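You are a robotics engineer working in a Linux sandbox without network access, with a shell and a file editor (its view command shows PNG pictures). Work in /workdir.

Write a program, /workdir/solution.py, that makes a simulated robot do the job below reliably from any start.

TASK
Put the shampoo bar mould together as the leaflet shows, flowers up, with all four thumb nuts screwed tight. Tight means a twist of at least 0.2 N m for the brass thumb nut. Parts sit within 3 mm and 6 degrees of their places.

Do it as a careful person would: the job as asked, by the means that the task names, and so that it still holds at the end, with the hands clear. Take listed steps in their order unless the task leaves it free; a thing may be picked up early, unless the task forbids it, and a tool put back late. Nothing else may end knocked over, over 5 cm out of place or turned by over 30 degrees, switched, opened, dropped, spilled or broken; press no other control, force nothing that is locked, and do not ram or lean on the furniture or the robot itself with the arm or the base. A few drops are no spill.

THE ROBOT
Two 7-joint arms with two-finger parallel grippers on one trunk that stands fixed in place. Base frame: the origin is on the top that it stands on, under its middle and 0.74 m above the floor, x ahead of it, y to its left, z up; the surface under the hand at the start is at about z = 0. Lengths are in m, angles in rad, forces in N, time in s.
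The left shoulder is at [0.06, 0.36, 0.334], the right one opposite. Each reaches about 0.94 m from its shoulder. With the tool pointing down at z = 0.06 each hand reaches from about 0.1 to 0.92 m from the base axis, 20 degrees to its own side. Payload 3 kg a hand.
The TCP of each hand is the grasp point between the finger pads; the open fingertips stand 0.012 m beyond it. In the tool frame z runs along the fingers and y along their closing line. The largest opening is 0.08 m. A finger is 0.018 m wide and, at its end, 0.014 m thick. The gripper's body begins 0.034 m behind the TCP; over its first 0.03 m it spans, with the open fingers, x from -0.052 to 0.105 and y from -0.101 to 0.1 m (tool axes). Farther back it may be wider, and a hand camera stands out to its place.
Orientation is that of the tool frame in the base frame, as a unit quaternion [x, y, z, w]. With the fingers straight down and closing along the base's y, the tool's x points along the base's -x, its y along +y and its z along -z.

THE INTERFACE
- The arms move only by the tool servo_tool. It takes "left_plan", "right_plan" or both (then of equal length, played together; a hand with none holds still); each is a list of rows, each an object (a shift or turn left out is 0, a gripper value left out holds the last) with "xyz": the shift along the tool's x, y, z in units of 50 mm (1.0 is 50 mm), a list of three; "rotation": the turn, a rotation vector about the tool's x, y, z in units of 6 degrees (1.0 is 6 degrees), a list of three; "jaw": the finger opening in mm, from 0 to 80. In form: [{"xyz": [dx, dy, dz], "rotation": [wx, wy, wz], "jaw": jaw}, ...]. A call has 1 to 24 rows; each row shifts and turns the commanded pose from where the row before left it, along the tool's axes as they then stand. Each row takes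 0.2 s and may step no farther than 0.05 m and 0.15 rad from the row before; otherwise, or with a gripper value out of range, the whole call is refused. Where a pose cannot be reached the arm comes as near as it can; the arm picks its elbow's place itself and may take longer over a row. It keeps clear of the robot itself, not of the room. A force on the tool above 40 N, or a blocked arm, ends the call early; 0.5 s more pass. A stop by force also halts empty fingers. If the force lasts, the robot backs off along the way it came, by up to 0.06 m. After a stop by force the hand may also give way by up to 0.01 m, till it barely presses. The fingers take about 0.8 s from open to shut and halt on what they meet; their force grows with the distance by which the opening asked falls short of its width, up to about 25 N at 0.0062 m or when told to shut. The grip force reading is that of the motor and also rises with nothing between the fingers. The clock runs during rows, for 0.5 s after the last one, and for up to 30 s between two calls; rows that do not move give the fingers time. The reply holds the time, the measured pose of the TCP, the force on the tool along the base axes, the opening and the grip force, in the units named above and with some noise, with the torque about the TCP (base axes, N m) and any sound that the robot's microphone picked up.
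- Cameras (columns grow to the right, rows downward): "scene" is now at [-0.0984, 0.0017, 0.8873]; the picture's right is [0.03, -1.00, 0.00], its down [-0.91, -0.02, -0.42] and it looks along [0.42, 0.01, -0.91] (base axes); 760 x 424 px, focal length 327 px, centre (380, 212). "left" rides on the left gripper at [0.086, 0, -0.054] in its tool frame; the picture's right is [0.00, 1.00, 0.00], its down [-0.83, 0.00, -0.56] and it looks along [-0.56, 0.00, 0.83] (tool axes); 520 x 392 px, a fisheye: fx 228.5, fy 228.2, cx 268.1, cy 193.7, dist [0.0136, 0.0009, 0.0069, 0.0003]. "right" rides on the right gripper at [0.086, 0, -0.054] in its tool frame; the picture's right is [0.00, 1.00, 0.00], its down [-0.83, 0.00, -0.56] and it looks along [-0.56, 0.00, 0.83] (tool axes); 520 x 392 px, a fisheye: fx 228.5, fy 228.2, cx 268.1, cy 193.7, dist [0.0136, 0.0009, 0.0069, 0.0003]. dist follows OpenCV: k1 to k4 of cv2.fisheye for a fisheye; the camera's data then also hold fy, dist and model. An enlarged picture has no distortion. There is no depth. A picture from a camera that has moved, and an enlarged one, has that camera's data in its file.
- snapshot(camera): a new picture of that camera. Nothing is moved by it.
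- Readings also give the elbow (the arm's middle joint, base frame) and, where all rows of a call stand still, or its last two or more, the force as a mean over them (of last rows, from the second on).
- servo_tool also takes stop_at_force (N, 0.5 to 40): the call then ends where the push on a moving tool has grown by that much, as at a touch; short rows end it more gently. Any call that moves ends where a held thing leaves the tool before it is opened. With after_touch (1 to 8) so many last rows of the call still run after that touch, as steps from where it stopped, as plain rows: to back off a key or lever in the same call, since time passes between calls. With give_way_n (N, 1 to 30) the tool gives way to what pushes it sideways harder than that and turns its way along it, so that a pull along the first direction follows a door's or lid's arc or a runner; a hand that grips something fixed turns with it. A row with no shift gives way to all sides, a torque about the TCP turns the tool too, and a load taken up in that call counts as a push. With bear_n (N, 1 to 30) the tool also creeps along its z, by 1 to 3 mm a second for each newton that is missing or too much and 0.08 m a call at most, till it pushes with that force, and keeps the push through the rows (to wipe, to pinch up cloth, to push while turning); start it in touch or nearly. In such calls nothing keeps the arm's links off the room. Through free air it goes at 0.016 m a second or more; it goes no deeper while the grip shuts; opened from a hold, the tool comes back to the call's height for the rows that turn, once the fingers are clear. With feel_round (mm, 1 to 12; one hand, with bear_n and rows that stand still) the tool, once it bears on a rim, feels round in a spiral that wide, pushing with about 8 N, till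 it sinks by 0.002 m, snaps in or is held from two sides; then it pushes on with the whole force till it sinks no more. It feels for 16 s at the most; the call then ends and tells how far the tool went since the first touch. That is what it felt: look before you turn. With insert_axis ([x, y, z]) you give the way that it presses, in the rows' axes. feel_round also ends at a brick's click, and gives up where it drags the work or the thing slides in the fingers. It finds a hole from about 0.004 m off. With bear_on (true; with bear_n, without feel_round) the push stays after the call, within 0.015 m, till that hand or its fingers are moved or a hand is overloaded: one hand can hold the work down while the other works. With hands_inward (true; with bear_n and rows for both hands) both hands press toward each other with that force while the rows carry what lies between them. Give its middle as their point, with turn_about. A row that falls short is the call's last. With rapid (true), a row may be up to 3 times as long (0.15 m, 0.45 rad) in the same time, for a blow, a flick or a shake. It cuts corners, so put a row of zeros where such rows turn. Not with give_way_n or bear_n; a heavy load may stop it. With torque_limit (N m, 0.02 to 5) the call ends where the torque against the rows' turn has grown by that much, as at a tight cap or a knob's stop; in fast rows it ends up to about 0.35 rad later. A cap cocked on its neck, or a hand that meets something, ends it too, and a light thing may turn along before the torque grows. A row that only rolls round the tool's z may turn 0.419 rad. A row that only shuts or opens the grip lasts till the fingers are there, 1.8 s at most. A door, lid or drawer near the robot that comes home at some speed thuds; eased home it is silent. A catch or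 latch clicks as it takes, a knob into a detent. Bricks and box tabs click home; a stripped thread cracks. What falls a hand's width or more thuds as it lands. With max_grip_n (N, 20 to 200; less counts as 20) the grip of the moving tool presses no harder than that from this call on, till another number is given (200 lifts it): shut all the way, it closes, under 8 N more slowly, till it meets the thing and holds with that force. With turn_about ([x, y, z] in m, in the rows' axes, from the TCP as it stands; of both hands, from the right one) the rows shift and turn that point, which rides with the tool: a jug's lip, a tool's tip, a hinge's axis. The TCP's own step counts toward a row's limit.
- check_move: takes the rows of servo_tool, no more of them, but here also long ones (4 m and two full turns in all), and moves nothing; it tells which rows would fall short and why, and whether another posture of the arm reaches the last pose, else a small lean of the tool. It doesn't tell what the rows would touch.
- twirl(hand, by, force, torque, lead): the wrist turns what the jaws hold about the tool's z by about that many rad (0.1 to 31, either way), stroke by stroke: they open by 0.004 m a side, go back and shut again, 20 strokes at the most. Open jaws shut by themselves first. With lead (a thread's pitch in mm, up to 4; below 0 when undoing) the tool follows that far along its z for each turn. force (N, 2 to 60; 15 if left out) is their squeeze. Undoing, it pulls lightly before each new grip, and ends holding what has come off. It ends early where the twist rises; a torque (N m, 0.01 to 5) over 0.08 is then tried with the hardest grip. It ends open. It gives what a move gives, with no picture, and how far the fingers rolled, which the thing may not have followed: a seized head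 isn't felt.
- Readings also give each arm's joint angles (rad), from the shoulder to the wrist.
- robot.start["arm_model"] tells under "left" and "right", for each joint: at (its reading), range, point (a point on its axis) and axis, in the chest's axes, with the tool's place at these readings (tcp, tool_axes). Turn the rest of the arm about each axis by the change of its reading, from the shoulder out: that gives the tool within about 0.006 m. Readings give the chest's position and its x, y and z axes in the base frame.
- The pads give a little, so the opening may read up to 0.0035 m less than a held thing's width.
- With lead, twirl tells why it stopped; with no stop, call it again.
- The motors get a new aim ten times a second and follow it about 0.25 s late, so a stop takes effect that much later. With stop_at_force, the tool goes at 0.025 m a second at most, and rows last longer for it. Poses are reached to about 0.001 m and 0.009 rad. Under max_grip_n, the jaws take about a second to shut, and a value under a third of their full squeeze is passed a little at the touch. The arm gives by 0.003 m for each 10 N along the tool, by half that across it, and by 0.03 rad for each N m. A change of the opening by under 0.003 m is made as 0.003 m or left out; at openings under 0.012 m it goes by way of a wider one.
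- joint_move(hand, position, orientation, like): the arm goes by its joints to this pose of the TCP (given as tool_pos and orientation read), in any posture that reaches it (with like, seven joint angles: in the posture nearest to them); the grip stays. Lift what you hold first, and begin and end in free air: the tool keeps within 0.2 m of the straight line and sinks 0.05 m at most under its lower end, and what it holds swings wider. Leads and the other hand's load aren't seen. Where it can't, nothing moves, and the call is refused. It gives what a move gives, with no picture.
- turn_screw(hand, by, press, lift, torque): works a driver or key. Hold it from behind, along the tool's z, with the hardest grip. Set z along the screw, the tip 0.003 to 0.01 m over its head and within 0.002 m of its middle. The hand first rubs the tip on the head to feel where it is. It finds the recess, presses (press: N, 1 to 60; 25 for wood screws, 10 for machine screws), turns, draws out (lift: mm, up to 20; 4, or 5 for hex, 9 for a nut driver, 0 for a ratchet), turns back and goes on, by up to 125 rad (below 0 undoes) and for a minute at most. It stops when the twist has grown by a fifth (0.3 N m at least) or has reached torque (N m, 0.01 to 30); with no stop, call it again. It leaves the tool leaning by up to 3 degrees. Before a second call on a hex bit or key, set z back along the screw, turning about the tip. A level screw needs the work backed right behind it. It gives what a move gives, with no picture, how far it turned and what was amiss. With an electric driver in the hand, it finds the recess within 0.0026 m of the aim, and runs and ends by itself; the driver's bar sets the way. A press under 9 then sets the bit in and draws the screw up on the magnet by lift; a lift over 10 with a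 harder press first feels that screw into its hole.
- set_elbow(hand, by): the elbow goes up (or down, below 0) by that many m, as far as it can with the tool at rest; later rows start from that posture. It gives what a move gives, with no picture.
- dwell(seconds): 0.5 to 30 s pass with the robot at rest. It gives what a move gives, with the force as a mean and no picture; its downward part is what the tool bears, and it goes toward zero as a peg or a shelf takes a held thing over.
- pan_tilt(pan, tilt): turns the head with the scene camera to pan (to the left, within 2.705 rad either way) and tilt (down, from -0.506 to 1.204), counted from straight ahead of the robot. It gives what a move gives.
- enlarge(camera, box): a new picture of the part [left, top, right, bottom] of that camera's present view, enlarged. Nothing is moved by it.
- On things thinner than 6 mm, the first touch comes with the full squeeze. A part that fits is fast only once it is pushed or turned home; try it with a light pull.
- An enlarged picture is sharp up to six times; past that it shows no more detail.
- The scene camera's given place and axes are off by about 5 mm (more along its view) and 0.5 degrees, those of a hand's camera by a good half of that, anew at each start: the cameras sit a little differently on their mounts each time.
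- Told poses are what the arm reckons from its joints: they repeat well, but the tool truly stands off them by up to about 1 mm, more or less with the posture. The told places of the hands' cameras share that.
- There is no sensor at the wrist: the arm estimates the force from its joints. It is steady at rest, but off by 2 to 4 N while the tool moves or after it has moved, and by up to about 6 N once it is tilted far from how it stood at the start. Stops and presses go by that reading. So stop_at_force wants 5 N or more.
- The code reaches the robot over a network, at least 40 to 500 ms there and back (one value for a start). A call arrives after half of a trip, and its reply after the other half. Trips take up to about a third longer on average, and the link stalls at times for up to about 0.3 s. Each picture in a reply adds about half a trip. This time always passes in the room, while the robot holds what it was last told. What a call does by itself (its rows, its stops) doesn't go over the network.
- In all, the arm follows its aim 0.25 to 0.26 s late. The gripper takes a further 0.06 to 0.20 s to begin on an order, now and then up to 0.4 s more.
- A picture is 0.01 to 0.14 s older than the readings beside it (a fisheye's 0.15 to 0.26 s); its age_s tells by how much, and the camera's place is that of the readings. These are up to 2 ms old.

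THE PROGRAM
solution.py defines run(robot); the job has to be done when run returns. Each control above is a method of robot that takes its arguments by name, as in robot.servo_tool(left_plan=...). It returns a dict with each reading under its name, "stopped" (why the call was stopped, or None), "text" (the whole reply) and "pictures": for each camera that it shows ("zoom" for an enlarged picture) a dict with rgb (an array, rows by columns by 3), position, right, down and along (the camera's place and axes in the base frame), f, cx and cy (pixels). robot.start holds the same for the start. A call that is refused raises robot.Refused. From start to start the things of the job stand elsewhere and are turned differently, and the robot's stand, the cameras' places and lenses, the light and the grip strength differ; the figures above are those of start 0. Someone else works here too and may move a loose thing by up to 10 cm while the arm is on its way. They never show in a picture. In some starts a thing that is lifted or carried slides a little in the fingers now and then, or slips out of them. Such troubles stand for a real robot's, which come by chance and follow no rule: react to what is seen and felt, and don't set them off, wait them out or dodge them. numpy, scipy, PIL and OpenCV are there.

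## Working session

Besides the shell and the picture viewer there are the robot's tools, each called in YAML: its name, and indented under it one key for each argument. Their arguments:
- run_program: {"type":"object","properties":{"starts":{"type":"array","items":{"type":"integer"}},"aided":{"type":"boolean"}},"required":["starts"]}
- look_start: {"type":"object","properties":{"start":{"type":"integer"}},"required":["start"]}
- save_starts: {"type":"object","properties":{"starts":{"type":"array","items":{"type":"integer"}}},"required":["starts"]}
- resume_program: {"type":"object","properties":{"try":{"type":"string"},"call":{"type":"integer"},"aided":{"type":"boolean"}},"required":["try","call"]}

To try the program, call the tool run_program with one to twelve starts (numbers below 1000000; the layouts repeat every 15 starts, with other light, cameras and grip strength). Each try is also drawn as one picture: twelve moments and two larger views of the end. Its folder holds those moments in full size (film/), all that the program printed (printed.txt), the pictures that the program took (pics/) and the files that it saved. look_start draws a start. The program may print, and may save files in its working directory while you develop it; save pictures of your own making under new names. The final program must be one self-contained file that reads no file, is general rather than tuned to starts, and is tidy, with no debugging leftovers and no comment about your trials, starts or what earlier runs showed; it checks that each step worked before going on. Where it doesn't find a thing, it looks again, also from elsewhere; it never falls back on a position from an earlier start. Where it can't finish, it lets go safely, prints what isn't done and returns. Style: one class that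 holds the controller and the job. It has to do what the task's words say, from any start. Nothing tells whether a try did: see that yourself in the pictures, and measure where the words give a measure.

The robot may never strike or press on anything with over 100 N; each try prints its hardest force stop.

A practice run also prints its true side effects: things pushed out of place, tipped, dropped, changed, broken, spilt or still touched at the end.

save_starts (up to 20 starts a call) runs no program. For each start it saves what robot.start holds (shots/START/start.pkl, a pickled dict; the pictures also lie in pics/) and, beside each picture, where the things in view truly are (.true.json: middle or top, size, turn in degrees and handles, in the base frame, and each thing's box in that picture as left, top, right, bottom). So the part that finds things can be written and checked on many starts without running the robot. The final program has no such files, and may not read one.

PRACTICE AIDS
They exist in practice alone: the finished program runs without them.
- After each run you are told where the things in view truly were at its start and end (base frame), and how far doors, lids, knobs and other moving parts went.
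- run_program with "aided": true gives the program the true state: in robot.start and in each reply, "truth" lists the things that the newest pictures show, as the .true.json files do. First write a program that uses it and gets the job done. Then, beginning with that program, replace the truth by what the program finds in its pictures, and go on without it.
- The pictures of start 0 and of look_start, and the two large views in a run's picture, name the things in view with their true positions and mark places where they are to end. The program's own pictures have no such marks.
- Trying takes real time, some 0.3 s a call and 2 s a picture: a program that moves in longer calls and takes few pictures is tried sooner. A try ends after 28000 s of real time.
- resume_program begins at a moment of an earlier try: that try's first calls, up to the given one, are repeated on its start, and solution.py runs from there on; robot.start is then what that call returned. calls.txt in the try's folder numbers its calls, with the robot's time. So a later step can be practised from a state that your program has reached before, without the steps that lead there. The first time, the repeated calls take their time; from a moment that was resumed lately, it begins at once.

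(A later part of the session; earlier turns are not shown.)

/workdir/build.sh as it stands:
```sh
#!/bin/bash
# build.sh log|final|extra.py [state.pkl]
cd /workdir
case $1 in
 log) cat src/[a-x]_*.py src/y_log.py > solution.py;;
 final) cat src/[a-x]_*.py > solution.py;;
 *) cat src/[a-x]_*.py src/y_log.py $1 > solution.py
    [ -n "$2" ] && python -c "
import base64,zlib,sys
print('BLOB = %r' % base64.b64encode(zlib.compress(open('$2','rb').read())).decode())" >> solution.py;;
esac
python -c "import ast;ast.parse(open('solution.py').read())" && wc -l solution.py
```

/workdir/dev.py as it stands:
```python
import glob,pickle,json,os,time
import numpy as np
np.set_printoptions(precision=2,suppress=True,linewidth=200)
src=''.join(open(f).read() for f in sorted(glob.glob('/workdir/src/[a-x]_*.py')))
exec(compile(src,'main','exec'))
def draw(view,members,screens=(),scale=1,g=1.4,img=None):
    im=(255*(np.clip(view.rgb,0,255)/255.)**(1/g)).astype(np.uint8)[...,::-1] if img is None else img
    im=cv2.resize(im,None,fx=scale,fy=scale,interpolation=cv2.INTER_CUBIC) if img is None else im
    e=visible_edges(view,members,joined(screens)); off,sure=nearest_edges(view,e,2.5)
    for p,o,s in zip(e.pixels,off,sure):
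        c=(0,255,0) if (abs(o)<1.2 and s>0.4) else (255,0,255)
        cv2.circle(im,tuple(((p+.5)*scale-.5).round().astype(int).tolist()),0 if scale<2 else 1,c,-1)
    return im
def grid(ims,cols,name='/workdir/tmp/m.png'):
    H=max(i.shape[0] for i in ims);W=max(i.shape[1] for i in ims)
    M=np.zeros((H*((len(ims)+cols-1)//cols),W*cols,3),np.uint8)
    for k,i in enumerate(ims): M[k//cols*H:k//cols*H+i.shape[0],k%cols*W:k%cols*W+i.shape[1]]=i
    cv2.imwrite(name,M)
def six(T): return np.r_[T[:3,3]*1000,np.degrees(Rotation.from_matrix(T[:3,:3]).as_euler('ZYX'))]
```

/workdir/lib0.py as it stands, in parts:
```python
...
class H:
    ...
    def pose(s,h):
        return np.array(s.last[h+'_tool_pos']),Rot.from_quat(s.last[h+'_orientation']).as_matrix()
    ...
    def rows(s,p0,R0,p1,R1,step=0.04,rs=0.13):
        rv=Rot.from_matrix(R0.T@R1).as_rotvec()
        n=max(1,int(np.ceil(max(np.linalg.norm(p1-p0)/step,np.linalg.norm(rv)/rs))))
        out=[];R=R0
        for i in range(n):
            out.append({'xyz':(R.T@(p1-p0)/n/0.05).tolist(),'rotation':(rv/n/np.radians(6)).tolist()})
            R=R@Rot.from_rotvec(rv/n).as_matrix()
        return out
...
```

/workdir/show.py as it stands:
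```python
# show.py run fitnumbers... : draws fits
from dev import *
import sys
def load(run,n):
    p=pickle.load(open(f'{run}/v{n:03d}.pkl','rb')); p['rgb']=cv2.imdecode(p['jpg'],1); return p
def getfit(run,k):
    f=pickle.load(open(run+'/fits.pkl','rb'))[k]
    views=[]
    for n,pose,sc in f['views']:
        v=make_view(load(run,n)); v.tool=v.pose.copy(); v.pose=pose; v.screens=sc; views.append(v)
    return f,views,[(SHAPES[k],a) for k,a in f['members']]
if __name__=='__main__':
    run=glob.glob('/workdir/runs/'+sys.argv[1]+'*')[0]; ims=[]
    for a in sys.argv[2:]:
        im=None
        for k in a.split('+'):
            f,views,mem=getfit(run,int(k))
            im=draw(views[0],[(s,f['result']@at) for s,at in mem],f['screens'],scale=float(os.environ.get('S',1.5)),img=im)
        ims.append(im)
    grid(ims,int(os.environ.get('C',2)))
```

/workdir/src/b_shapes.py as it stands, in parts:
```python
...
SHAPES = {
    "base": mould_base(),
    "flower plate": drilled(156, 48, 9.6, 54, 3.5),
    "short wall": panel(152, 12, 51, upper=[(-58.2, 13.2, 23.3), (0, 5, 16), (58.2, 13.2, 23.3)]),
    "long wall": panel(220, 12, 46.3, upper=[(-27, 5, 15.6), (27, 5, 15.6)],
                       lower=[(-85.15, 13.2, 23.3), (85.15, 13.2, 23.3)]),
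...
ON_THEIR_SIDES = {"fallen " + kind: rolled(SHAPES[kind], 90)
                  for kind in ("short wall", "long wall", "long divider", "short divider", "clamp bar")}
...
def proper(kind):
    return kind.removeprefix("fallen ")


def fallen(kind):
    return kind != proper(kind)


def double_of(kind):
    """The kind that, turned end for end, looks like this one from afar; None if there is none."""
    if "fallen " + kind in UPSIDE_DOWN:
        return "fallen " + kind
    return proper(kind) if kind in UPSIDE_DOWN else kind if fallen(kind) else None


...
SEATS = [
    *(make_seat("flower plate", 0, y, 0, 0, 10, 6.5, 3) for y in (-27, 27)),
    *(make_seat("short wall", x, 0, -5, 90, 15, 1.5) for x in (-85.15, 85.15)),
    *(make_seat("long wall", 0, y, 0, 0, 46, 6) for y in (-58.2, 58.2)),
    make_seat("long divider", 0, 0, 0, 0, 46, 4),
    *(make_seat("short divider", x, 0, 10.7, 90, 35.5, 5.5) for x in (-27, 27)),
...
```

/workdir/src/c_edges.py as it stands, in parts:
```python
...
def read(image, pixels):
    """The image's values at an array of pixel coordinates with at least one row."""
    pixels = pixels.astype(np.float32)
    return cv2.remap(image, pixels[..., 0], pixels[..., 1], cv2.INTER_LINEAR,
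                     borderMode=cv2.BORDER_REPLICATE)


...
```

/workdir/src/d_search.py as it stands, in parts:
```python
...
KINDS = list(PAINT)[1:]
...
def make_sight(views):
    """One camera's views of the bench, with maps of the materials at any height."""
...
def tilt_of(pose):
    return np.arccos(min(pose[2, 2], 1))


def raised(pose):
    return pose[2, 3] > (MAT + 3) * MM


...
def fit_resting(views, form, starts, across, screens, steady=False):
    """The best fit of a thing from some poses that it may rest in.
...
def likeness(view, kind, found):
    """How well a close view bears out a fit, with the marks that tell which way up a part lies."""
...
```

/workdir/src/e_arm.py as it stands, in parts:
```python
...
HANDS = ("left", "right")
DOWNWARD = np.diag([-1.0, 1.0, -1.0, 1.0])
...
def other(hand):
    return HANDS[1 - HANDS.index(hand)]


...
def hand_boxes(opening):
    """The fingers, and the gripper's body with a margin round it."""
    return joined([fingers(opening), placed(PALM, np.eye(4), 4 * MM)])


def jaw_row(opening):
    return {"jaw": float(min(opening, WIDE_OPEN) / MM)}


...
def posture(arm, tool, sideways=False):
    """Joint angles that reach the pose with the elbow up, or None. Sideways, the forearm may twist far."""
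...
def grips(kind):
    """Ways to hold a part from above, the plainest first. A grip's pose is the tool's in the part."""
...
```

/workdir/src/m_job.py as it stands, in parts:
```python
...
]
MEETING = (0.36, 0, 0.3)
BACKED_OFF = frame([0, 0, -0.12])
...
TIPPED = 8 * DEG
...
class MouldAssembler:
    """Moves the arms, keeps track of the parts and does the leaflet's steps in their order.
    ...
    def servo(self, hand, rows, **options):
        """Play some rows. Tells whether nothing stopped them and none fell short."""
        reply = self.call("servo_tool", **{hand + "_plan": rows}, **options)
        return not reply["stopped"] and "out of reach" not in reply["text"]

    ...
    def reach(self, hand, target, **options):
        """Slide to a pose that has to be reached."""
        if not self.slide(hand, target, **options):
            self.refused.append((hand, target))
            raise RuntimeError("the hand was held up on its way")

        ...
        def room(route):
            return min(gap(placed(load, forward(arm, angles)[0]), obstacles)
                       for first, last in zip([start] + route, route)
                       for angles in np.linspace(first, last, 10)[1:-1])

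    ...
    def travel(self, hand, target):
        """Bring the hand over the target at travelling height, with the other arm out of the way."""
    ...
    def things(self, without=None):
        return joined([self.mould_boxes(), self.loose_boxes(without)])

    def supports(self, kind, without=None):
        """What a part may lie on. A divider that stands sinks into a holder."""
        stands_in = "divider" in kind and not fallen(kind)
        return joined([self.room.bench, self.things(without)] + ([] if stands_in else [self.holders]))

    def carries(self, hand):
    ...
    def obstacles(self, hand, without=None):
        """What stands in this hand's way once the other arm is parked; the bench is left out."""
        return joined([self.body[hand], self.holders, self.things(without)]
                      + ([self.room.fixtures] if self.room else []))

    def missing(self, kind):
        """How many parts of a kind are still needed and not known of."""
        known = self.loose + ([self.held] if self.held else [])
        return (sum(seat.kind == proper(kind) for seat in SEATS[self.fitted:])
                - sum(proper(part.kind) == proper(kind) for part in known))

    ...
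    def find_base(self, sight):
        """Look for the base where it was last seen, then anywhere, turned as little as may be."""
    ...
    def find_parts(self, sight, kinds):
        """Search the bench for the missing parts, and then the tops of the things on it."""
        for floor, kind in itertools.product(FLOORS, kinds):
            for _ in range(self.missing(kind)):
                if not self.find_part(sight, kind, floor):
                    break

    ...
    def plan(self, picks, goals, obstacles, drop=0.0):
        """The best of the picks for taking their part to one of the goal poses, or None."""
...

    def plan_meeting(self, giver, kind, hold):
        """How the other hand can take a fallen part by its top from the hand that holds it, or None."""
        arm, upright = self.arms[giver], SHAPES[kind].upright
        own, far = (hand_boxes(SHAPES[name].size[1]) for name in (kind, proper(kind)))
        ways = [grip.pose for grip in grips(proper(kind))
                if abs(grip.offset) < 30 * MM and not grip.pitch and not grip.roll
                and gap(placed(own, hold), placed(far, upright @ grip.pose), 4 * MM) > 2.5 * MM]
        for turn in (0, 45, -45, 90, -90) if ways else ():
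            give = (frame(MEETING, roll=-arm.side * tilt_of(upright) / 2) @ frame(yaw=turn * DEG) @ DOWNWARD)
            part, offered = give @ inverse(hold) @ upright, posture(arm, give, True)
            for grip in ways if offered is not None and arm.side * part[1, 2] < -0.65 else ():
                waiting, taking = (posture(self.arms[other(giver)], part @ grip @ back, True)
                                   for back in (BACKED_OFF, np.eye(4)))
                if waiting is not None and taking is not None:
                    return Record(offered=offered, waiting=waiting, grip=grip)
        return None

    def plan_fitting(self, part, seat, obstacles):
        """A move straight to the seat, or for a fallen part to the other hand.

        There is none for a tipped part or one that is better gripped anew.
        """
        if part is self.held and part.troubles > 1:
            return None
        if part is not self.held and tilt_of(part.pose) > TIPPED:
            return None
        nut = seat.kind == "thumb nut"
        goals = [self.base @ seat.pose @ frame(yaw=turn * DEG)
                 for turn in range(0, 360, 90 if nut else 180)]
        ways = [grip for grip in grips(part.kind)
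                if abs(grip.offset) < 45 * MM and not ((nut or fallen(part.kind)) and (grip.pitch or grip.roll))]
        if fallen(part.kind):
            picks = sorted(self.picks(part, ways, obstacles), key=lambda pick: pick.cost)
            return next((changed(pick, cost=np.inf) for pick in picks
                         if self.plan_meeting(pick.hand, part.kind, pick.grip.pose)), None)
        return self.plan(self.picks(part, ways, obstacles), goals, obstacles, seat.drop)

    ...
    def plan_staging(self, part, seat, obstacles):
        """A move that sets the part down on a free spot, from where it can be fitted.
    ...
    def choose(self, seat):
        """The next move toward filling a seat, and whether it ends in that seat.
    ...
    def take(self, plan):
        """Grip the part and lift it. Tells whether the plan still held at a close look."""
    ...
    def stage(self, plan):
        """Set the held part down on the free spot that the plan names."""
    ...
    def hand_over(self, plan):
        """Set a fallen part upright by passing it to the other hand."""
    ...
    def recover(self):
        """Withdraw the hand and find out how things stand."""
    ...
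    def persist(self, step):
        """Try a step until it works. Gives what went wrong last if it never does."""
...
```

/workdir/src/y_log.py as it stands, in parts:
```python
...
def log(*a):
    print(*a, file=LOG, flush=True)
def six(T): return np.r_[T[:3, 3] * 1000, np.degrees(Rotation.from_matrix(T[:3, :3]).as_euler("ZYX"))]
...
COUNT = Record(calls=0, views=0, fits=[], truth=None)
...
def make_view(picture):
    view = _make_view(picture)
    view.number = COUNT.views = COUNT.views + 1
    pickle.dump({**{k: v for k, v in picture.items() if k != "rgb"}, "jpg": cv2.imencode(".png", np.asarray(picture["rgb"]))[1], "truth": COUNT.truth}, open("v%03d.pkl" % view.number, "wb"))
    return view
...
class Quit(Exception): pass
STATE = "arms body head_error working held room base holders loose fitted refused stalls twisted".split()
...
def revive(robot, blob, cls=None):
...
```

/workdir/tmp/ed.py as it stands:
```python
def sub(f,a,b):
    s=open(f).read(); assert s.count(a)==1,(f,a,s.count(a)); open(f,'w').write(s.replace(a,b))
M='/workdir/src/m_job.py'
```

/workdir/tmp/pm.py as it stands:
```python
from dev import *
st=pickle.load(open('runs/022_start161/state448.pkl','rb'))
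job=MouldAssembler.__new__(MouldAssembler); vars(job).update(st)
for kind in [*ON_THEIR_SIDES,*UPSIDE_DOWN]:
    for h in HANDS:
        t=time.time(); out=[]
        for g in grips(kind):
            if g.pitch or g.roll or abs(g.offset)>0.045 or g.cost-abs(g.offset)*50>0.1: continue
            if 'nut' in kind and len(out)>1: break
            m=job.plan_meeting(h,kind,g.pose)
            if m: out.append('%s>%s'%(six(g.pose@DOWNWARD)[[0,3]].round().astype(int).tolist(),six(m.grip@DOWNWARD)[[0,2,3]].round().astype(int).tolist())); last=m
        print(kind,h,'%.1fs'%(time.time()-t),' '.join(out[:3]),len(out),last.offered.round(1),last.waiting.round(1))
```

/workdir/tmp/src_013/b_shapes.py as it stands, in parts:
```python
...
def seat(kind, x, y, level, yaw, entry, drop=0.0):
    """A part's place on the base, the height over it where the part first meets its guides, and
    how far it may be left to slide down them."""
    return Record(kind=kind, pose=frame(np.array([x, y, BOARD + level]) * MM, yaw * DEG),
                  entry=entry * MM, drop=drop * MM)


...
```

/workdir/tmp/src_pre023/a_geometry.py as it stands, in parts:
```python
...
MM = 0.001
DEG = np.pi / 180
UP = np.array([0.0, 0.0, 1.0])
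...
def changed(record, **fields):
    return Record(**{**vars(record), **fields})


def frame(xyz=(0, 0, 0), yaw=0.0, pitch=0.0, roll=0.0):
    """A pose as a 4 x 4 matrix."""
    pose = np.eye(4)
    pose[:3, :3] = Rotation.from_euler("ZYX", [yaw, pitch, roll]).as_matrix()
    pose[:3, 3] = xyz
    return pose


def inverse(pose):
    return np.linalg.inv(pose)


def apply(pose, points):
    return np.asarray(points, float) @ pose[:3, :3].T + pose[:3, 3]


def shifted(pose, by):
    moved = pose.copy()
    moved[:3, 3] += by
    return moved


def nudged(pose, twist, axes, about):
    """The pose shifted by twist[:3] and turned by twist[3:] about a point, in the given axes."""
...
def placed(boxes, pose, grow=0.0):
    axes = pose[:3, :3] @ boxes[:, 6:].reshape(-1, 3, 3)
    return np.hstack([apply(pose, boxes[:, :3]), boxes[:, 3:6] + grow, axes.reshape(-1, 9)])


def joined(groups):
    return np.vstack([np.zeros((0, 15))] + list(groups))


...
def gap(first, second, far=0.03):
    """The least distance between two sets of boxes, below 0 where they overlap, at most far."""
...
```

```bash
cd /workdir && export PYTHONPATH=$PYTHONPATH:.:tmp OMP_NUM_THREADS=1; cat > tmp/e6.py <<'EOF'
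from ed import *
a=open(M).read()
i=a.index('    def plan_meeting'); j=a.index('    def plan_fitting(')
new='''    def plan_meeting(self, giver, kind, hold):
        """How the other hand can take a fallen part by its top from the hand that holds it, or None."""
        arm, upright, meetings = self.arms[giver], SHAPES[kind].upright, []
        own, far = (hand_boxes(SHAPES[name].size[1]) for name in (kind, proper(kind)))
        ways = [grip for grip in grips(proper(kind))
                if abs(grip.offset) < abs(hold[0, 3]) + 5 * MM and not grip.pitch and not grip.roll
                and gap(placed(own, hold), placed(far, upright @ grip.pose), 4 * MM) > 2.5 * MM]
        for turn in (0, 45, -45, 90, -90) if ways else ():
            give = frame(MEETING, roll=-arm.side * tilt_of(upright) / 2) @ frame(yaw=turn * DEG) @ DOWNWARD
            part, offered = give @ inverse(hold) @ upright, posture(arm, give, True)
            for grip in ways if offered is not None and arm.side * part[1, 2] < -0.65 else ():
                waiting, taking = (posture(self.arms[other(giver)], part @ grip.pose @ back, True)
                                   for back in (BACKED_OFF, np.eye(4)))
                if waiting is not None and taking is not None:
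                    meetings.append(Record(offered=offered, waiting=waiting, grip=grip.pose,
                                           cost=grip.cost + abs(offered[6]) + abs(waiting[6])))
        return min(meetings, key=lambda meeting: meeting.cost, default=None)

'''
open(M,'w').write(a[:i]+new+a[j:])
sub(M,'MEETING = (0.36, 0, 0.3)','MEETING = (0.42, 0, 0.32)')
EOF
python tmp/e6.py; python tmp/pm.py | cut -c1-220
cat > tmp/rs2.py <<'EOF'
# rs2.py run state firstview fitted : replay a survey from the head
import sys
from show import *
run=glob.glob('/workdir/runs/'+sys.argv[1]+'*')[0]
st=pickle.load(open('shots/0/start.pkl','rb'))
job=MouldAssembler(Record(start=st)); body=job.body
vars(job).update(pickle.load(open(f'{run}/state{sys.argv[2]}.pkl','rb'))); job.body=body
job.fitted=int(sys.argv[4]); job.loose=[]; job.held=None
n=int(sys.argv[3]); pics=[load(run,k) for k in range(n,n+4)]
views=[make_view(p) for p in pics]
for v in views: v.pose=inverse(job.head_error)@v.pose
s=make_sight(views); T=time.time()
job.find_base(s); job.find_parts(s,KINDS); job.find_parts(s,ON_THEIR_SIDES); truth=pics[-1]['truth']
print('missing',[k for k in KINDS if job.missing(k)],'%.1fs'%(time.time()-T))
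for p in job.loose:
    if raised(p.pose) or fallen(p.kind) or p.kind==SEATS[job.fitted].kind: print(p.kind,six(p.pose),apply(p.pose,SHAPES[p.kind].middle)*1000)
print([(t['centre'],t['yaw'],t['tilt']) for t in truth or () if t['name']==SEATS[job.fitted].kind])
T=time.time(); plan,fits=job.choose(SEATS[job.fitted]); print(plan.hand,fits,six(plan.part.pose),six(plan.grip.pose@DOWNWARD),plan.cost,time.time()-T)
EOF
grep -A6 -m1 MISHAP runs/022_start150/log.txt | cut -c1-120; ls runs/022_start150/state*
```

```text
fallen short wall left 0.2s [-27, 0]>[27, 45, 0] [27, 0]>[-27, 45, 0] [-42, 0]>[14, 45, 0] 4 [ 0.5 -0.2  0.2  2.5  1.2  0.7 -0.2] [ 0.3 -0.7  0.1  2.7  0.9  1.  -0. ]
fallen short wall right 0.2s [-27, 180]>[27, 45, 180] [27, 180]>[-27, 45, 180] [-42, 180]>[14, 45, 180] 4 [ 0.5 -0.2  0.2  2.5  1.2  0.7 -0.2] [ 0.1 -0.4  0.2  2.4  1.   1.1 -0.1]
fallen long wall left 0.2s [-27, 0]>[27, 46, 0] [27, 0]>[-27, 46, 0] [-42, 0]>[42, 40, 0] 4 [ 0.5 -0.2  0.2  2.5  1.2  0.7 -0.2] [ 0.4 -0.8  0.1  2.7  0.9  1.   0. ]
fallen long wall right 0.1s [-27, 180]>[27, 46, 180] [27, 180]>[-27, 46, 180] [-42, 180]>[42, 40, 180] 4 [ 0.5 -0.2  0.2  2.5  1.2  0.7 -0.2] [ 0.1 -0.3  0.2  2.3  0.9  1.1 -0.2]
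fallen long divider left 0.2s [-27, 0]>[27, 40, 0] [27, 0]>[-27, 40, 0] [-42, 0]>[14, 40, 0] 4 [ 0.5 -0.2  0.2  2.5  1.2  0.7 -0.2] [ 0.3 -0.7  0.1  2.7  0.9  1.  -0. ]
fallen long divider right 0.2s [-27, 180]>[27, 40, 180] [27, 180]>[-27, 40, 180] [-42, 180]>[14, 40, 180] 4 [ 0.5 -0.2  0.2  2.5  1.2  0.7 -0.2] [ 0.1 -0.4  0.2  2.4  1.   1.1 -0.2]
fallen short divider left 0.5s [-27, 0]>[27, 29, 0] [27, 0]>[-27, 29, 0] [-40, 0]>[14, 29, 0] 6 [ 0.5 -0.2  0.2  2.5  1.2  0.7 -0.2] [ 0.3 -0.7  0.1  2.7  0.9  1.  -0. ]
fallen short divider right 0.3s [-27, 180]>[27, 29, 180] [27, 180]>[-27, 29, 180] [-40, 180]>[14, 29, 180] 6 [ 0.5 -0.2  0.2  2.5  1.2  0.7 -0.2] [ 0.2 -0.4  0.2  2.4  1.   1.1 -0.2]
fallen clamp bar left 0.1s [-42, 0]>[42, 14, 0] [42, 0]>[-42, 14, 0] 2 [ 0.5 -0.2  0.2  2.5  1.2  0.7 -0.2] [ 0.4 -0.8  0.1  2.7  0.9  1.   0. ]
fallen clamp bar right 0.1s [-42, 180]>[42, 14, 180] [42, 180]>[-42, 14, 180] 2 [ 0.5 -0.2  0.2  2.5  1.2  0.7 -0.2] [ 0.1 -0.3  0.2  2.3  1.   1.1 -0.2]
fallen flower plate left 2.8s [-14, 0]>[14, 14, 0] [-14, 180]>[14, 14, 180] [14, 0]>[-14, 14, 0] 12 [ 0.2 -0.1  0.3  2.6  2.   1.3 -0.2] [-0.2 -0.   0.3  2.6  1.6  1.6 -0.2]
fallen flower plate right 2.6s [-14, 0]>[14, 14, 0] [-14, 180]>[14, 14, 180] [14, 0]>[-14, 14, 0] 12 [ 0.2 -0.1  0.3  2.6  2.   1.3 -0.2] [-0.2 -0.   0.3  2.6  1.6  1.6 -0.2]
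fallen thumb nut left 0.3s [0, 0]>[0, 14, 90] [0, 15]>[0, 14, 75] 2 [ 0.2 -0.1  0.3  2.6  2.   1.3  0.6] [-0.1 -0.2  0.2  2.7  1.6  1.6 -1. ]
fallen thumb nut right 0.2s [0, 0]>[0, 14, -90] [0, 15]>[0, 14, -105] 2 [ 0.2 -0.1  0.3  2.6  2.   1.3  0.6] [-0.1 -0.2  0.2  2.7  1.6  1.6 -1. ]
MISHAP the arm was held up on its way [([0.293, 0.048, 0.051], -13.0, 0), ([0.368, 0.326, 0.031], 0.0, 0)]
  168 267.2s servo l [363.4 272.1 210.6 175.8  -0.1  -0.3] w 6.0 F [ 0.7 -0.4  0.1] T [-0.03, 0.08, -0.1]  
  169 272.1s joint l [534.1 387.1 598.3  -2.5   4.6  -8.7] w 6.0 F [ 0.7 -0.6  0.3] T [0.03, 0.17, -0.09]  
    fit#158 v54,55,56,57 find_base base [307.1 103.5   8.5 -13.3  -0.2   0. ] d [-0.1 -1.1  0.3 -0.  -0.2  0.1] sup 0.84
    fit#159 v54,55,56,57 find_part long wall [352.5 314.8   8.2 177.3  -0.4  -0. ] d [-6.4 -1.1 -0.  -0.  -0.4  0.3] sup
    fit#160 v54,55,56,57 find_part long wall [347.3 283.6   8.2 177.2  -0.1  -1.2] d [-2.  12.3 -0.  -1.2 -0.1  0.2] sup
    fit#161 v54,55,56,57 find_part long wall [470.6 308.6   8.3 177.1   0.    0.1] d [-14.6  -1.4   0.1   0.1   0.    0.
runs/022_start150/state027.pkl
runs/022_start150/state047.pkl
runs/022_start150/state069.pkl
runs/022_start150/state112.pkl
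runs/022_start150/state134.pkl
runs/022_start150/state155.pkl
runs/022_start150/state323.pkl
runs/022_start150/state324.pkl
```

```bash
cd /workdir && export PYTHONPATH=$PYTHONPATH:.:tmp OMP_NUM_THREADS=1; python tmp/rs2.py 022_start150 155 54 5; cat > tmp/bl.py <<'EOF'
# lies_otherwise on all logged close looks of plates and nuts
from show import *
import re, multiprocessing as mp
def one(run):
    L=open(run+'/log.txt').read().split('\n'); F=pickle.load(open(run+'/fits.pkl','rb')); rows=[]; last=None
    for l in L:
        m=re.match(r'\s+fit#(\d+) v(\d+) measure_loose (thumb nut|flower plate)',l)
        if not m or int(m[1])>=len(F) or m[2]==last: continue
        last=m[2]; f=F[int(m[1])]; kind=m[3]
        n,pose,sc=f['views'][0]; p=load(run,n); v=make_view(p); v.pose=pose; v.screens=sc
        if round(f['doubt'][0]*1000)==3 or tilt_of(f['result'])>TIPPED: continue
        th=[x for x in p['truth'] or [] if kind in x['name']]
        if not th: continue
        x=min(th,key=lambda x:np.linalg.norm(f['pose'][:3,3]-x['centre']))
        own,rival=(fit_resting([v],SHAPES[k],[P],4,f['screens']) for k,P in ((kind,f['result']),(double_of(kind),f['result']@frame(yaw=np.pi))))
        rows.append((run[-12:],n,kind,x['tilt'],own.support,rival.support,likeness(v,double_of(kind),rival)-likeness(v,kind,own)))
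    return rows
if __name__=='__main__':
    runs=sorted(glob.glob('/workdir/runs/022*')+glob.glob('/workdir/runs/019*'))
    with mp.Pool(2) as p: R=sum(p.map(one,runs),[])
    for k in ('thumb nut','flower plate'):
        A=np.array([r[3:] for r in R if r[2]==k and r[3]<45]); print(k,len(A),np.percentile(A[:,3],[0,50,90,97,100]))
    for r in R:
        if r[3]>45 or r[6]>-0.05: print(r[:3],np.array(r[3:]))
EOF
python tmp/bl.py
```

```text
missing [] 18.3s
clamp bar [511.76 107.25  16.58  90.59  -0.59  37.11] [515.38 107.23  21.36]
fallen long wall [366.62 311.02   8.18 177.12   0.04   0.01] [366.62 311.02  14.18]
fallen long divider [510.79 110.35   8.04  90.3   -0.13   2.84] [510.89 110.34  10.04]
[([0.293, 0.048, 0.051], -13.0, 0), ([0.367, 0.311, 0.014], -3.0, 90)]
left True [366.62 311.02   8.18 177.12   0.04   0.01] [-27.    0.   14.5   0.    0.    0. ] inf 0.48627662658691406
thumb nut 200 [-0.73 -0.42 -0.17  0.03  0.11]
flower plate 104 [-0.16 -0.12 -0.1  -0.02  0.11]
('019_start136', 30, 'flower plate') [0.   0.46 0.46 0.11]
('019_start139', 153, 'thumb nut') [35.    0.48  0.45 -0.04]
('019_start139', 156, 'thumb nut') [35.    0.49  0.46  0.11]
('019_start143', 21, 'flower plate') [0.   0.35 0.34 0.09]
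('019_start143', 153, 'thumb nut') [15.    0.41  0.42  0.03]
('019_start143', 154, 'thumb nut') [15.    0.41  0.45  0.06]
('019_start143', 159, 'thumb nut') [15.    0.43  0.46  0.05]
('019_start143', 160, 'thumb nut') [15.    0.39  0.4   0.03]
('019_start143', 172, 'thumb nut') [15.    0.44  0.51  0.06]
('019_start143', 173, 'thumb nut') [15.    0.39  0.41  0.03]
('019_start143', 200, 'thumb nut') [15.    0.5   0.5  -0.02]
('022_start157', 101, 'thumb nut') [16.    0.39  0.38  0.  ]
('022_start161', 16, 'flower plate') [ 0.    0.27  0.26 -0.02]
('022_start161', 122, 'thumb nut') [180.     0.72   0.62   0.03]
('022_start161', 123, 'thumb nut') [180.     0.73   0.85   0.24]
('022_start164', 16, 'flower plate') [0.   0.31 0.31 0.09]
```

```bash
cd /workdir && export PYTHONPATH=$PYTHONPATH:.:tmp OMP_NUM_THREADS=1; cat > tmp/e7.py <<'EOF'
from ed import *
sub(M,'''        """What a part may lie on. A divider that stands sinks into a holder."""
        stands_in = "divider" in kind and not fallen(kind)
        return joined([self.room.bench, self.things(without)] + ([] if stands_in else [self.holders]))
''','''        """What a part may lie on. The holders count once the dividers have left them."""
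        vacant = fallen(kind) or not any("divider" in seat.kind for seat in SEATS[self.fitted:])
        return joined([self.room.bench, self.things(without)] + ([self.holders] if vacant else []))
''')
EOF
python tmp/e7.py; python tmp/rs2.py 022_start150 155 54 5
cat > tmp/x6.py <<'EOF'

MAX_MISHAPS = 3
def main(robot):
    job = revive(robot, BLOB)
    def work():
        job.loose = [p for p in job.loose if p.kind != "long wall"]
        job.held, job.working = None, "left"
        job.recover()
        print(job.persist(functools.partial(job.fill, SEATS[job.fitted])))
    return job, work
EOF
./build.sh tmp/x6.py runs/022_start150/state155.pkl; sed -n 165,170p runs/022_start150/calls.txt | cut -c1-120
```

```text
missing [] 16.0s
fallen long wall [366.62 311.02   8.18 177.12   0.04   0.01] [366.62 311.02  14.18]
[([0.293, 0.048, 0.051], -13.0, 0), ([0.367, 0.311, 0.014], -3.0, 90)]
left True [366.62 311.02   8.18 177.12   0.04   0.01] [-27.    0.   14.5   0.    0.    0. ] inf 0.5422403812408447
2034 solution.py
165 263.2 s servo_tool
166 264.7 s servo_tool
167 266.1 s joint_move
168 267.2 s servo_tool
169 272.1 s joint_move
170 272.4 s snapshot
```

resume_program:
  try: "022_start150"
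  call: 169
  aided: true

```text
start 150: the program ran to its end; ended at 389 s after 51 calls; force stops 0; side effects: none; picture: runs/023_start150/film.png
truly, at the start (base frame, m): mould base middle [0.307, 0.104, 0.053], turned 167.0 degrees; flower plate middle [0.428, -0.07, 0.013], turned 0.0 degrees; short wall middle [0.368, 0.372, 0.034], turned 0.0 degrees; long wall middle [0.368, 0.28, 0.031], turned 0.0 degrees; short divider middle [0.428, -0.205, 0.026], turned 0.0 degrees; clamp bar middle [0.458, 0.498, 0.014], turned -18.0 degrees; flower plate middle [0.428, -0.148, 0.013], turned 0.0 degrees; short wall middle [0.368, 0.418, 0.034], turned 0.0 degrees; long wall middle [0.368, 0.326, 0.031], turned 0.0 degrees; short divider middle [0.428, -0.252, 0.026], turned 0.0 degrees; clamp bar middle [0.308, -0.15, 0.014], turned -90.0 degrees; long divider middle [0.493, 0.11, 0.031], turned -90.0 degrees; brass thumb nut middle [0.269, -0.045, 0.015], turned -5.0 degrees; brass thumb nut middle [0.121, -0.136, 0.007], turned 20.0 degrees; brass thumb nut middle [0.24, -0.32, 0.007], turned 108.0 degrees; brass thumb nut middle [0.125, -0.241, 0.007], turned 83.0 degrees
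truly, at the end (base frame, m): mould base middle [0.307, 0.104, 0.053], turned 167.0 degrees; flower plate middle [0.301, 0.078, 0.033], turned 167.0 degrees; short wall middle [0.224, 0.124, 0.049], turned -104.0 degrees; long wall middle [0.293, 0.048, 0.051], turned -13.0 degrees; short divider middle [0.428, -0.205, 0.026], turned 0.0 degrees; clamp bar middle [0.458, 0.498, 0.014], turned -18.0 degrees; flower plate middle [0.313, 0.131, 0.033], turned 166.0 degrees; short wall middle [0.39, 0.085, 0.049], turned 77.0 degrees; long wall middle [0.321, 0.161, 0.051], turned 167.0 degrees; short divider middle [0.428, -0.252, 0.026], turned 0.0 degrees; clamp bar middle [0.308, -0.15, 0.014], turned -90.0 degrees; long divider middle [0.493, 0.11, 0.031], turned -90.0 degrees; brass thumb nut middle [0.269, -0.045, 0.015], turned -5.0 degrees; brass thumb nut middle [0.121, -0.136, 0.007], turned 20.0 degrees; brass thumb nut middle [0.24, -0.32, 0.007], turned 108.0 degrees; brass thumb nut middle [0.125, -0.241, 0.007], turned 83.0 degrees
mishap at call 14 fill long wall : the hand was held up on its way
None
fitted 6 calls 51 views 17 time 388.6
```

```bash
cd /workdir; ls runs | tail -3; grep -v "^    fit#" runs/023_start150/log.txt | cut -c1-230 | head -70
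```

```text
022_start163
022_start164
023_start150
SURVEY missing []
      thumb nut [ 242.3 -322.2    0.    -0.    -0.    -0. ] truth-est [-2.3  2.2 -0. ] yaw -72.0 tilt 0
      thumb nut [ 121.9 -138.     0.     0.    -0.    -0. ] truth-est [-0.9  2.  -0. ] yaw 20.0 tilt 0
      thumb nut [269.7 -46.5   8.2  -0.   -0.   -0. ] truth-est [-0.7  1.5 -0.2] yaw -5.0 tilt 0
      thumb nut [ 125.4 -243.3    0.     0.    -0.    -0. ] truth-est [-0.4  2.3 -0. ] yaw 83.0 tilt 0
      clamp bar [ 308.6 -151.5    8.1   90.3    0.    -0.2] truth-est [-0.6  1.5 -0.1] yaw -0.3 tilt 0
      clamp bar [457.3 498.4   8.2 162.2   0.1  -0.1] truth-est [ 0.7 -0.4 -0.2] yaw -0.2 tilt 0
      long divider [493.7 109.8   8.2  90.2  -0.1  -0.4] truth-est [-0.6  0.2 -0.1] yaw -0.2 tilt 0
      short divider [ 429.2 -206.4    8.1    0.2    0.1   -0.3] truth-est [-1.2  1.3  0.4] yaw -0.2 tilt 0
      short divider [ 429.1 -253.5    8.2    0.2   -0.2   -0.2] truth-est [-1.1  1.4  0.3] yaw -0.2 tilt 0
      fallen long wall [366.6 311.    8.2 177.1   0.    0. ] truth-est [ 0.4 -0.  -0.2] yaw -0.1 tilt 90
TAKE fallen long wall [366.6 311.    8.2 177.1   0.    0. ] left grip [-27.    0.   14.5   0.    0.    0. ] to hand over
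  6 295.3s joint l [393.5 309.4 209.6 177.3  -0.   -0.2] w 6.0 F [ 0.  -0.1 -0.2] T [-0.04, 0.11, 0.0]  
  7 297.1s servo l [393.5 309.2  82.6 177.3  -0.1  -0.2] w 68.8 F [ 0.3 -0.1  0.5] T [-0.09, 0.0, -0.01]  
  9 299.8s servo l [394.1 309.8  47.2 177.    0.    0.1] w 60.8 F [0.2 0.2 0.4] T [-0.18, 0.13, 0.03]  
  11 302.9s servo l [395.  310.   22.4 177.    0.    0.1] w 60.8 F [ 0.6 -0.1 -0.2] T [-0.04, 0.06, 0.01] {'stop_at_force': 8} 
  12 304.6s servo l [394.9 310.   22.5 177.    0.    0.1] w 46.2 F [-0.6 -0.5  2.2] T [-0.05, 0.13, 0.0]  
  13 306.2s servo l [393.9 310.   37.4 177.    0.    0.1] w 46.2 F [-0.7 -0.1 -1.3] T [-0.06, -0.03, -0.09] {'stop_at_force': 15} 
  14 307.7s servo l [393.7 309.7  82.2 177.    0.1   0.1] w 0.0 F [ 1.   0.  -0.2] T [-0.09, 0.08, 0.01]  STOP stopped in row 2 (left hand): the held thing left the tool; the commanded pose is now the measured one
MISHAP the hand was held up on its way [([0.293, 0.048, 0.051], -13.0, 0), ([0.367, 0.311, 0.014], -3.0, 90)]
  15 308.8s servo l [393.7 309.7  82.3 177.    0.1   0.1] w 6.0 F [0.3 0.  0.3] T [-0.09, 0.03, 0.0]  
  16 310.1s servo l [392.6 309.8 210.2 177.    0.3   0.1] w 6.0 F [ 1.5  0.5 -0.3] T [-0.17, 0.17, -0.08]  
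  17 315.2s joint l [533.6 386.2 598.7  -2.5   4.6  -8.9] w 6.0 F [-0.3 -0.1 -0.7] T [-0.03, 0.06, -0.1]  
SURVEY missing []
      thumb nut [ 242.3 -322.2    0.    -0.    -0.    -0. ] truth-est [-2.3  2.2 -0. ] yaw -72.0 tilt 0
      thumb nut [ 122. -138.    0.    0.   -0.   -0.] truth-est [-1.  2. -0.] yaw 20.0 tilt 0
      thumb nut [ 125.4 -243.4    0.    -0.    -0.    -0. ] truth-est [-0.4  2.3 -0. ] yaw 83.0 tilt 0
      thumb nut [269.7 -46.5   8.2   0.   -0.   -0. ] truth-est [-0.7  1.5 -0.2] yaw -5.0 tilt 0
      clamp bar [ 308.6 -151.5    8.1   90.3    0.    -0.2] truth-est [-0.6  1.5 -0.1] yaw -0.3 tilt 0
      clamp bar [457.2 498.4   8.2 162.2   0.1  -0.2] truth-est [ 0.8 -0.4 -0.2] yaw -0.2 tilt 0
      long divider [493.8 109.8   8.2  90.2  -0.1  -0.4] truth-est [-0.6  0.2 -0.1] yaw -0.2 tilt 0
      short divider [ 429.2 -206.4    8.1    0.1    0.1   -0.3] truth-est [-1.3  1.3  0.4] yaw -0.1 tilt 0
      short divider [ 429.2 -253.5    8.2    0.2   -0.2   -0.2] truth-est [-1.1  1.5  0.3] yaw -0.2 tilt 0
      fallen long wall [365.7 311.    8.2 177.1   0.    0. ] truth-est [ 0.3 -0.  -0.2] yaw -0.1 tilt 90
TAKE fallen long wall [365.7 311.    8.2 177.1   0.    0. ] left grip [-42.    0.   14.5   0.    0.    0. ] to hand over
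  23 338.4s joint l [407.7 308.7 209.8 177.    0.    0.1] w 6.0 F [ 2.3  0.2 -0.5] T [-0.04, 0.28, -0.02]  
  24 340.1s servo l [407.8 308.4  82.7 177.1   0.1  -0. ] w 68.0 F [ 0.7  0.4 -0.5] T [-0.15, 0.16, -0.03]  
  26 342.7s servo l [408.4 308.8  47.8 177.1   0.1  -0. ] w 60.0 F [ 0.9 -0.5  0.4] T [-0.07, 0.08, -0.02]  
  28 345.5s servo l [408.1 309.   22.7 177.1   0.1  -0. ] w 60.0 F [ 0.1  0.1 -0.2] T [-0.09, 0.03, -0.02] {'stop_at_force': 8} 
  29 347.1s servo l [408.  309.   22.7 177.1   0.1  -0. ] w 45.8 F [0.4 0.  0. ] T [-0.06, 0.01, -0.02]  
  30 348.7s servo l [408.8 309.   37.9 177.1   0.2  -0. ] w 45.8 F [-0.1 -0.9 -1.5] T [0.01, 0.01, -0.05] {'stop_at_force': 15} 
  31 349.9s servo l [408.2 309.1  82.7 177.1   0.2   0.1] w 45.8 F [ 0.4 -0.2 -1.3] T [0.06, -0.01, -0.16]  
HANDOVER fallen long wall left
  32 352.1s servo l [409.2 309.3 210.8 177.1   0.1   0.1] w 45.8 F [ 0.8  0.  -1.6] T [-0.07, 0.05, -0.05]  
  33 357.8s joint l [419.8  -0.2 319.6  -0.2  -0.2 -44.9] w 45.8 F [-1.2  0.6 -2.1] T [-0.11, 0.19, 0.0]  
  35 361.1s joint r [ 504.2 -103.1  410.9   -0.1   -0.1   45. ] w 25.6 F [ 1.  -1.9 -1. ] T [-0.2, -0.07, 0.14]  
  36 362.6s servo r [502.8 -50.7 358.4   0.   -0.5  45. ] w 25.6 F [ 0.8 -1.4 -1. ] T [-0.26, -0.11, 0.12]  
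  37 365.8s servo r [503.8 -18.5 326.8   0.   -0.5  45. ] w 25.6 F [ 1.2 -2.5 -2.2] T [-0.01, -0.24, 0.15] {'stop_at_force': 8} 
  38 367.0s servo r [503.8 -18.8 326.7   0.1  -0.6  45. ] w 12.0 F [ 1.5 -3.2 -2.1] T [0.02, -0.24, 0.27]  
  39 368.1s servo l [419.8  -0.1 319.8  -0.1  -0.1 -44.9] w 60.0 F [-1.2  0.2 -1.1] T [-0.05, 0.1, 0.0]  
  40 369.9s servo l [419.9  85.9 404.9  -0.   -0.3 -44.9] w 60.0 F [-0.9  1.2 -1.5] T [-0.27, 0.08, 0.06]  
  41 372.5s joint l [533.8 387.  598.   -2.4   4.4  -8.9] w 60.0 F [0.7 0.2 1.1] T [-0.02, 0.1, -0.06]  
HANDED long wall [42.   0.  40.3  0.   0.   0. ]
  42 375.6s joint r [361.8 149.8 209.2 -13.3  -0.1  -0.1] w 12.0 F [ 0.1 -0.3 -1.1] T [0.12, -0.04, 0.12]  
  44 377.9s servo r [362.5 150.3 120.  -13.3   0.2  -0.3] w 12.0 F [-0.3 -0.6 -0.4] T [0.17, -0.1, 0.16]  
  46 379.5s servo r [361.5 150.2 117.4 -13.3   0.2  -0.3] w 12.0 F [-0.2 -1.5 -0.3] T [0.28, -0.08, 0.17]  
  47 385.3s servo r [361.9 150.7  68.4 -13.3   0.1  -0.2] w 12.0 F [ 0.5 -0.4  1.9] T [0.11, -0.15, 0.29] {'stop_at_force': 8} 
  49 387.0s servo r [362.2 150.5  67.6 -13.2   0.1  -0.2] w 26.0 F [ 0.1 -0.1 -0.1] T [0.12, 0.03, 0.4]  
  50 388.6s servo r [362.1 150.3 128.1 -13.2   0.1  -0.2] w 26.0 F [-1.3  0.3  0.8] T [0.2, -0.2, 0.01]  
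    proud 0.6
DONE fill long wall fitted 6 call 51 t 389 real 511 s
```

```bash
cd /workdir && ls runs/023_start150/ | grep -E "state|calls"; tail -2 runs/023_start150/calls.txt; cat > tmp/xlib.py <<'EOF'

def topple(job, kind, lift, roll, home=False):
    part = next(p for p in job.loose if p.kind == kind)
    plan = job.plan_staging(part, None, {h: job.obstacles(h, part) for h in HANDS})
    assert job.take(plan)
    tool = shifted(plan.pick.tool if home else plan.put.tool, lift * UP)
    if not home: job.travel(plan.hand, plan.put.hover)
    job.reach(plan.hand, nudged(tool, np.r_[0, 0, 0, roll * DEG, 0, 0], tool[:3, :3], tool[:3, 3]), rest=1)
    job.servo(plan.hand, [jaw_row(0.06)])
    job.held = None
    job.reach(plan.hand, shifted(tool, 0.06 * UP))
    log("TOPPLED", kind); print("toppled", kind, "call", COUNT.calls)
    pickle.dump({k: getattr(job, k) for k in STATE}, open("state%03d.pkl" % COUNT.calls, "wb"))

def flip(job, seat):
    part = next(p for p in job.loose if p.kind == seat.kind)
    part.kind = "fallen " + seat.kind
    keep = SHAPES[part.kind]
    SHAPES[part.kind] = changed(SHAPES[seat.kind], upright=keep.upright)
    job.lies_otherwise = lambda *a: False
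    plan = job.plan_fitting(part, seat, {h: job.obstacles(h, part) for h in HANDS})
    try:
        assert job.take(plan)
        job.hand_over(plan)
    finally:
        SHAPES[part.kind] = keep
        del job.lies_otherwise
    job.held.kind = part.kind
    job.stage(job.plan_staging(job.held, None, {h: job.obstacles(h) for h in HANDS}))
    job.loose.pop()
    log("FLIPPED", seat.kind); print("flipped", seat.kind, "call", COUNT.calls)
    pickle.dump({k: getattr(job, k) for k in STATE}, open("state%03d.pkl" % COUNT.calls, "wb"))
EOF
cat tmp/xlib.py > tmp/x7.py; cat >> tmp/x7.py <<'EOF'

MAX_MISHAPS = 7
def main(robot):
    job = revive(robot, BLOB)
    def fill():
        trouble = job.persist(functools.partial(job.fill, SEATS[job.fitted]))
        if trouble: raise Quit(str(trouble))
    def work():
        job.refused = []
        job.persist(lambda: topple(job, "long divider", 0.006, 25)); job.recover(); fill()
        job.persist(lambda: topple(job, "short divider", 0.016, 25, True)); job.recover()
        fill(); fill()
    return job, work
EOF
./build.sh tmp/x7.py runs/023_start150/state051.pkl
```

```text
calls.txt
state051.pkl
219 388.6 s servo_tool
220 388.9 s snapshot
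2069 solution.py
```

resume_program:
  try: "023_start150"
  call: 220
  aided: true

```text
start 150: the program ran to its end; ended at 637 s after 129 calls; force stops 0; side effects: none; picture: runs/024_start150/film.png
truly, at the start (base frame, m): mould base middle [0.307, 0.104, 0.053], turned 167.0 degrees; flower plate middle [0.428, -0.07, 0.013], turned 0.0 degrees; short wall middle [0.368, 0.372, 0.034], turned 0.0 degrees; long wall middle [0.368, 0.28, 0.031], turned 0.0 degrees; short divider middle [0.428, -0.205, 0.026], turned 0.0 degrees; clamp bar middle [0.458, 0.498, 0.014], turned -18.0 degrees; flower plate middle [0.428, -0.148, 0.013], turned 0.0 degrees; short wall middle [0.368, 0.418, 0.034], turned 0.0 degrees; long wall middle [0.368, 0.326, 0.031], turned 0.0 degrees; short divider middle [0.428, -0.252, 0.026], turned 0.0 degrees; clamp bar middle [0.308, -0.15, 0.014], turned -90.0 degrees; long divider middle [0.493, 0.11, 0.031], turned -90.0 degrees; brass thumb nut middle [0.269, -0.045, 0.015], turned -5.0 degrees; brass thumb nut middle [0.121, -0.136, 0.007], turned 20.0 degrees; brass thumb nut middle [0.24, -0.32, 0.007], turned 108.0 degrees; brass thumb nut middle [0.125, -0.241, 0.007], turned 83.0 degrees
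truly, at the end (base frame, m): mould base middle [0.307, 0.104, 0.053], turned 167.0 degrees; flower plate middle [0.301, 0.078, 0.033], turned 167.0 degrees; short wall middle [0.224, 0.124, 0.049], turned -103.0 degrees; long wall middle [0.293, 0.048, 0.051], turned -13.0 degrees; short divider middle [0.433, -0.227, 0.016], turned 0.0 degrees; clamp bar middle [0.458, 0.498, 0.014], turned -18.0 degrees; flower plate middle [0.313, 0.131, 0.033], turned 167.0 degrees; short wall middle [0.39, 0.085, 0.049], turned 77.0 degrees; long wall middle [0.307, 0.164, 0.074], turned 167.0 degrees; short divider middle [0.428, -0.252, 0.026], turned 0.0 degrees; clamp bar middle [0.308, -0.15, 0.014], turned -90.0 degrees; long divider middle [0.307, 0.105, 0.051], turned 167.0 degrees; brass thumb nut middle [0.269, -0.045, 0.015], turned -5.0 degrees; brass thumb nut middle [0.121, -0.136, 0.007], turned 20.0 degrees; brass thumb nut middle [0.24, -0.32, 0.007], turned 108.0 degrees; brass thumb nut middle [0.125, -0.241, 0.007], turned 83.0 degrees
toppled long divider call 15
mishap at call 48 fill long divider : the base isn't where it was
toppled short divider call 78
mishap at call 102 fill short divider : no short divider is found that can be taken
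mishap at call 109 fill short divider : no short divider is found that can be taken
mishap at call 114 fill short divider : no short divider is found that can be taken
mishap at call 119 fill short divider : no short divider is found that can be taken
mishap at call 124 fill short divider : no short divider is found that can be taken
mishap at call 129 fill short divider : no short divider is found that can be taken
QUIT no short divider is found that can be taken
fitted 7 calls 129 views 54 time 611.1
```

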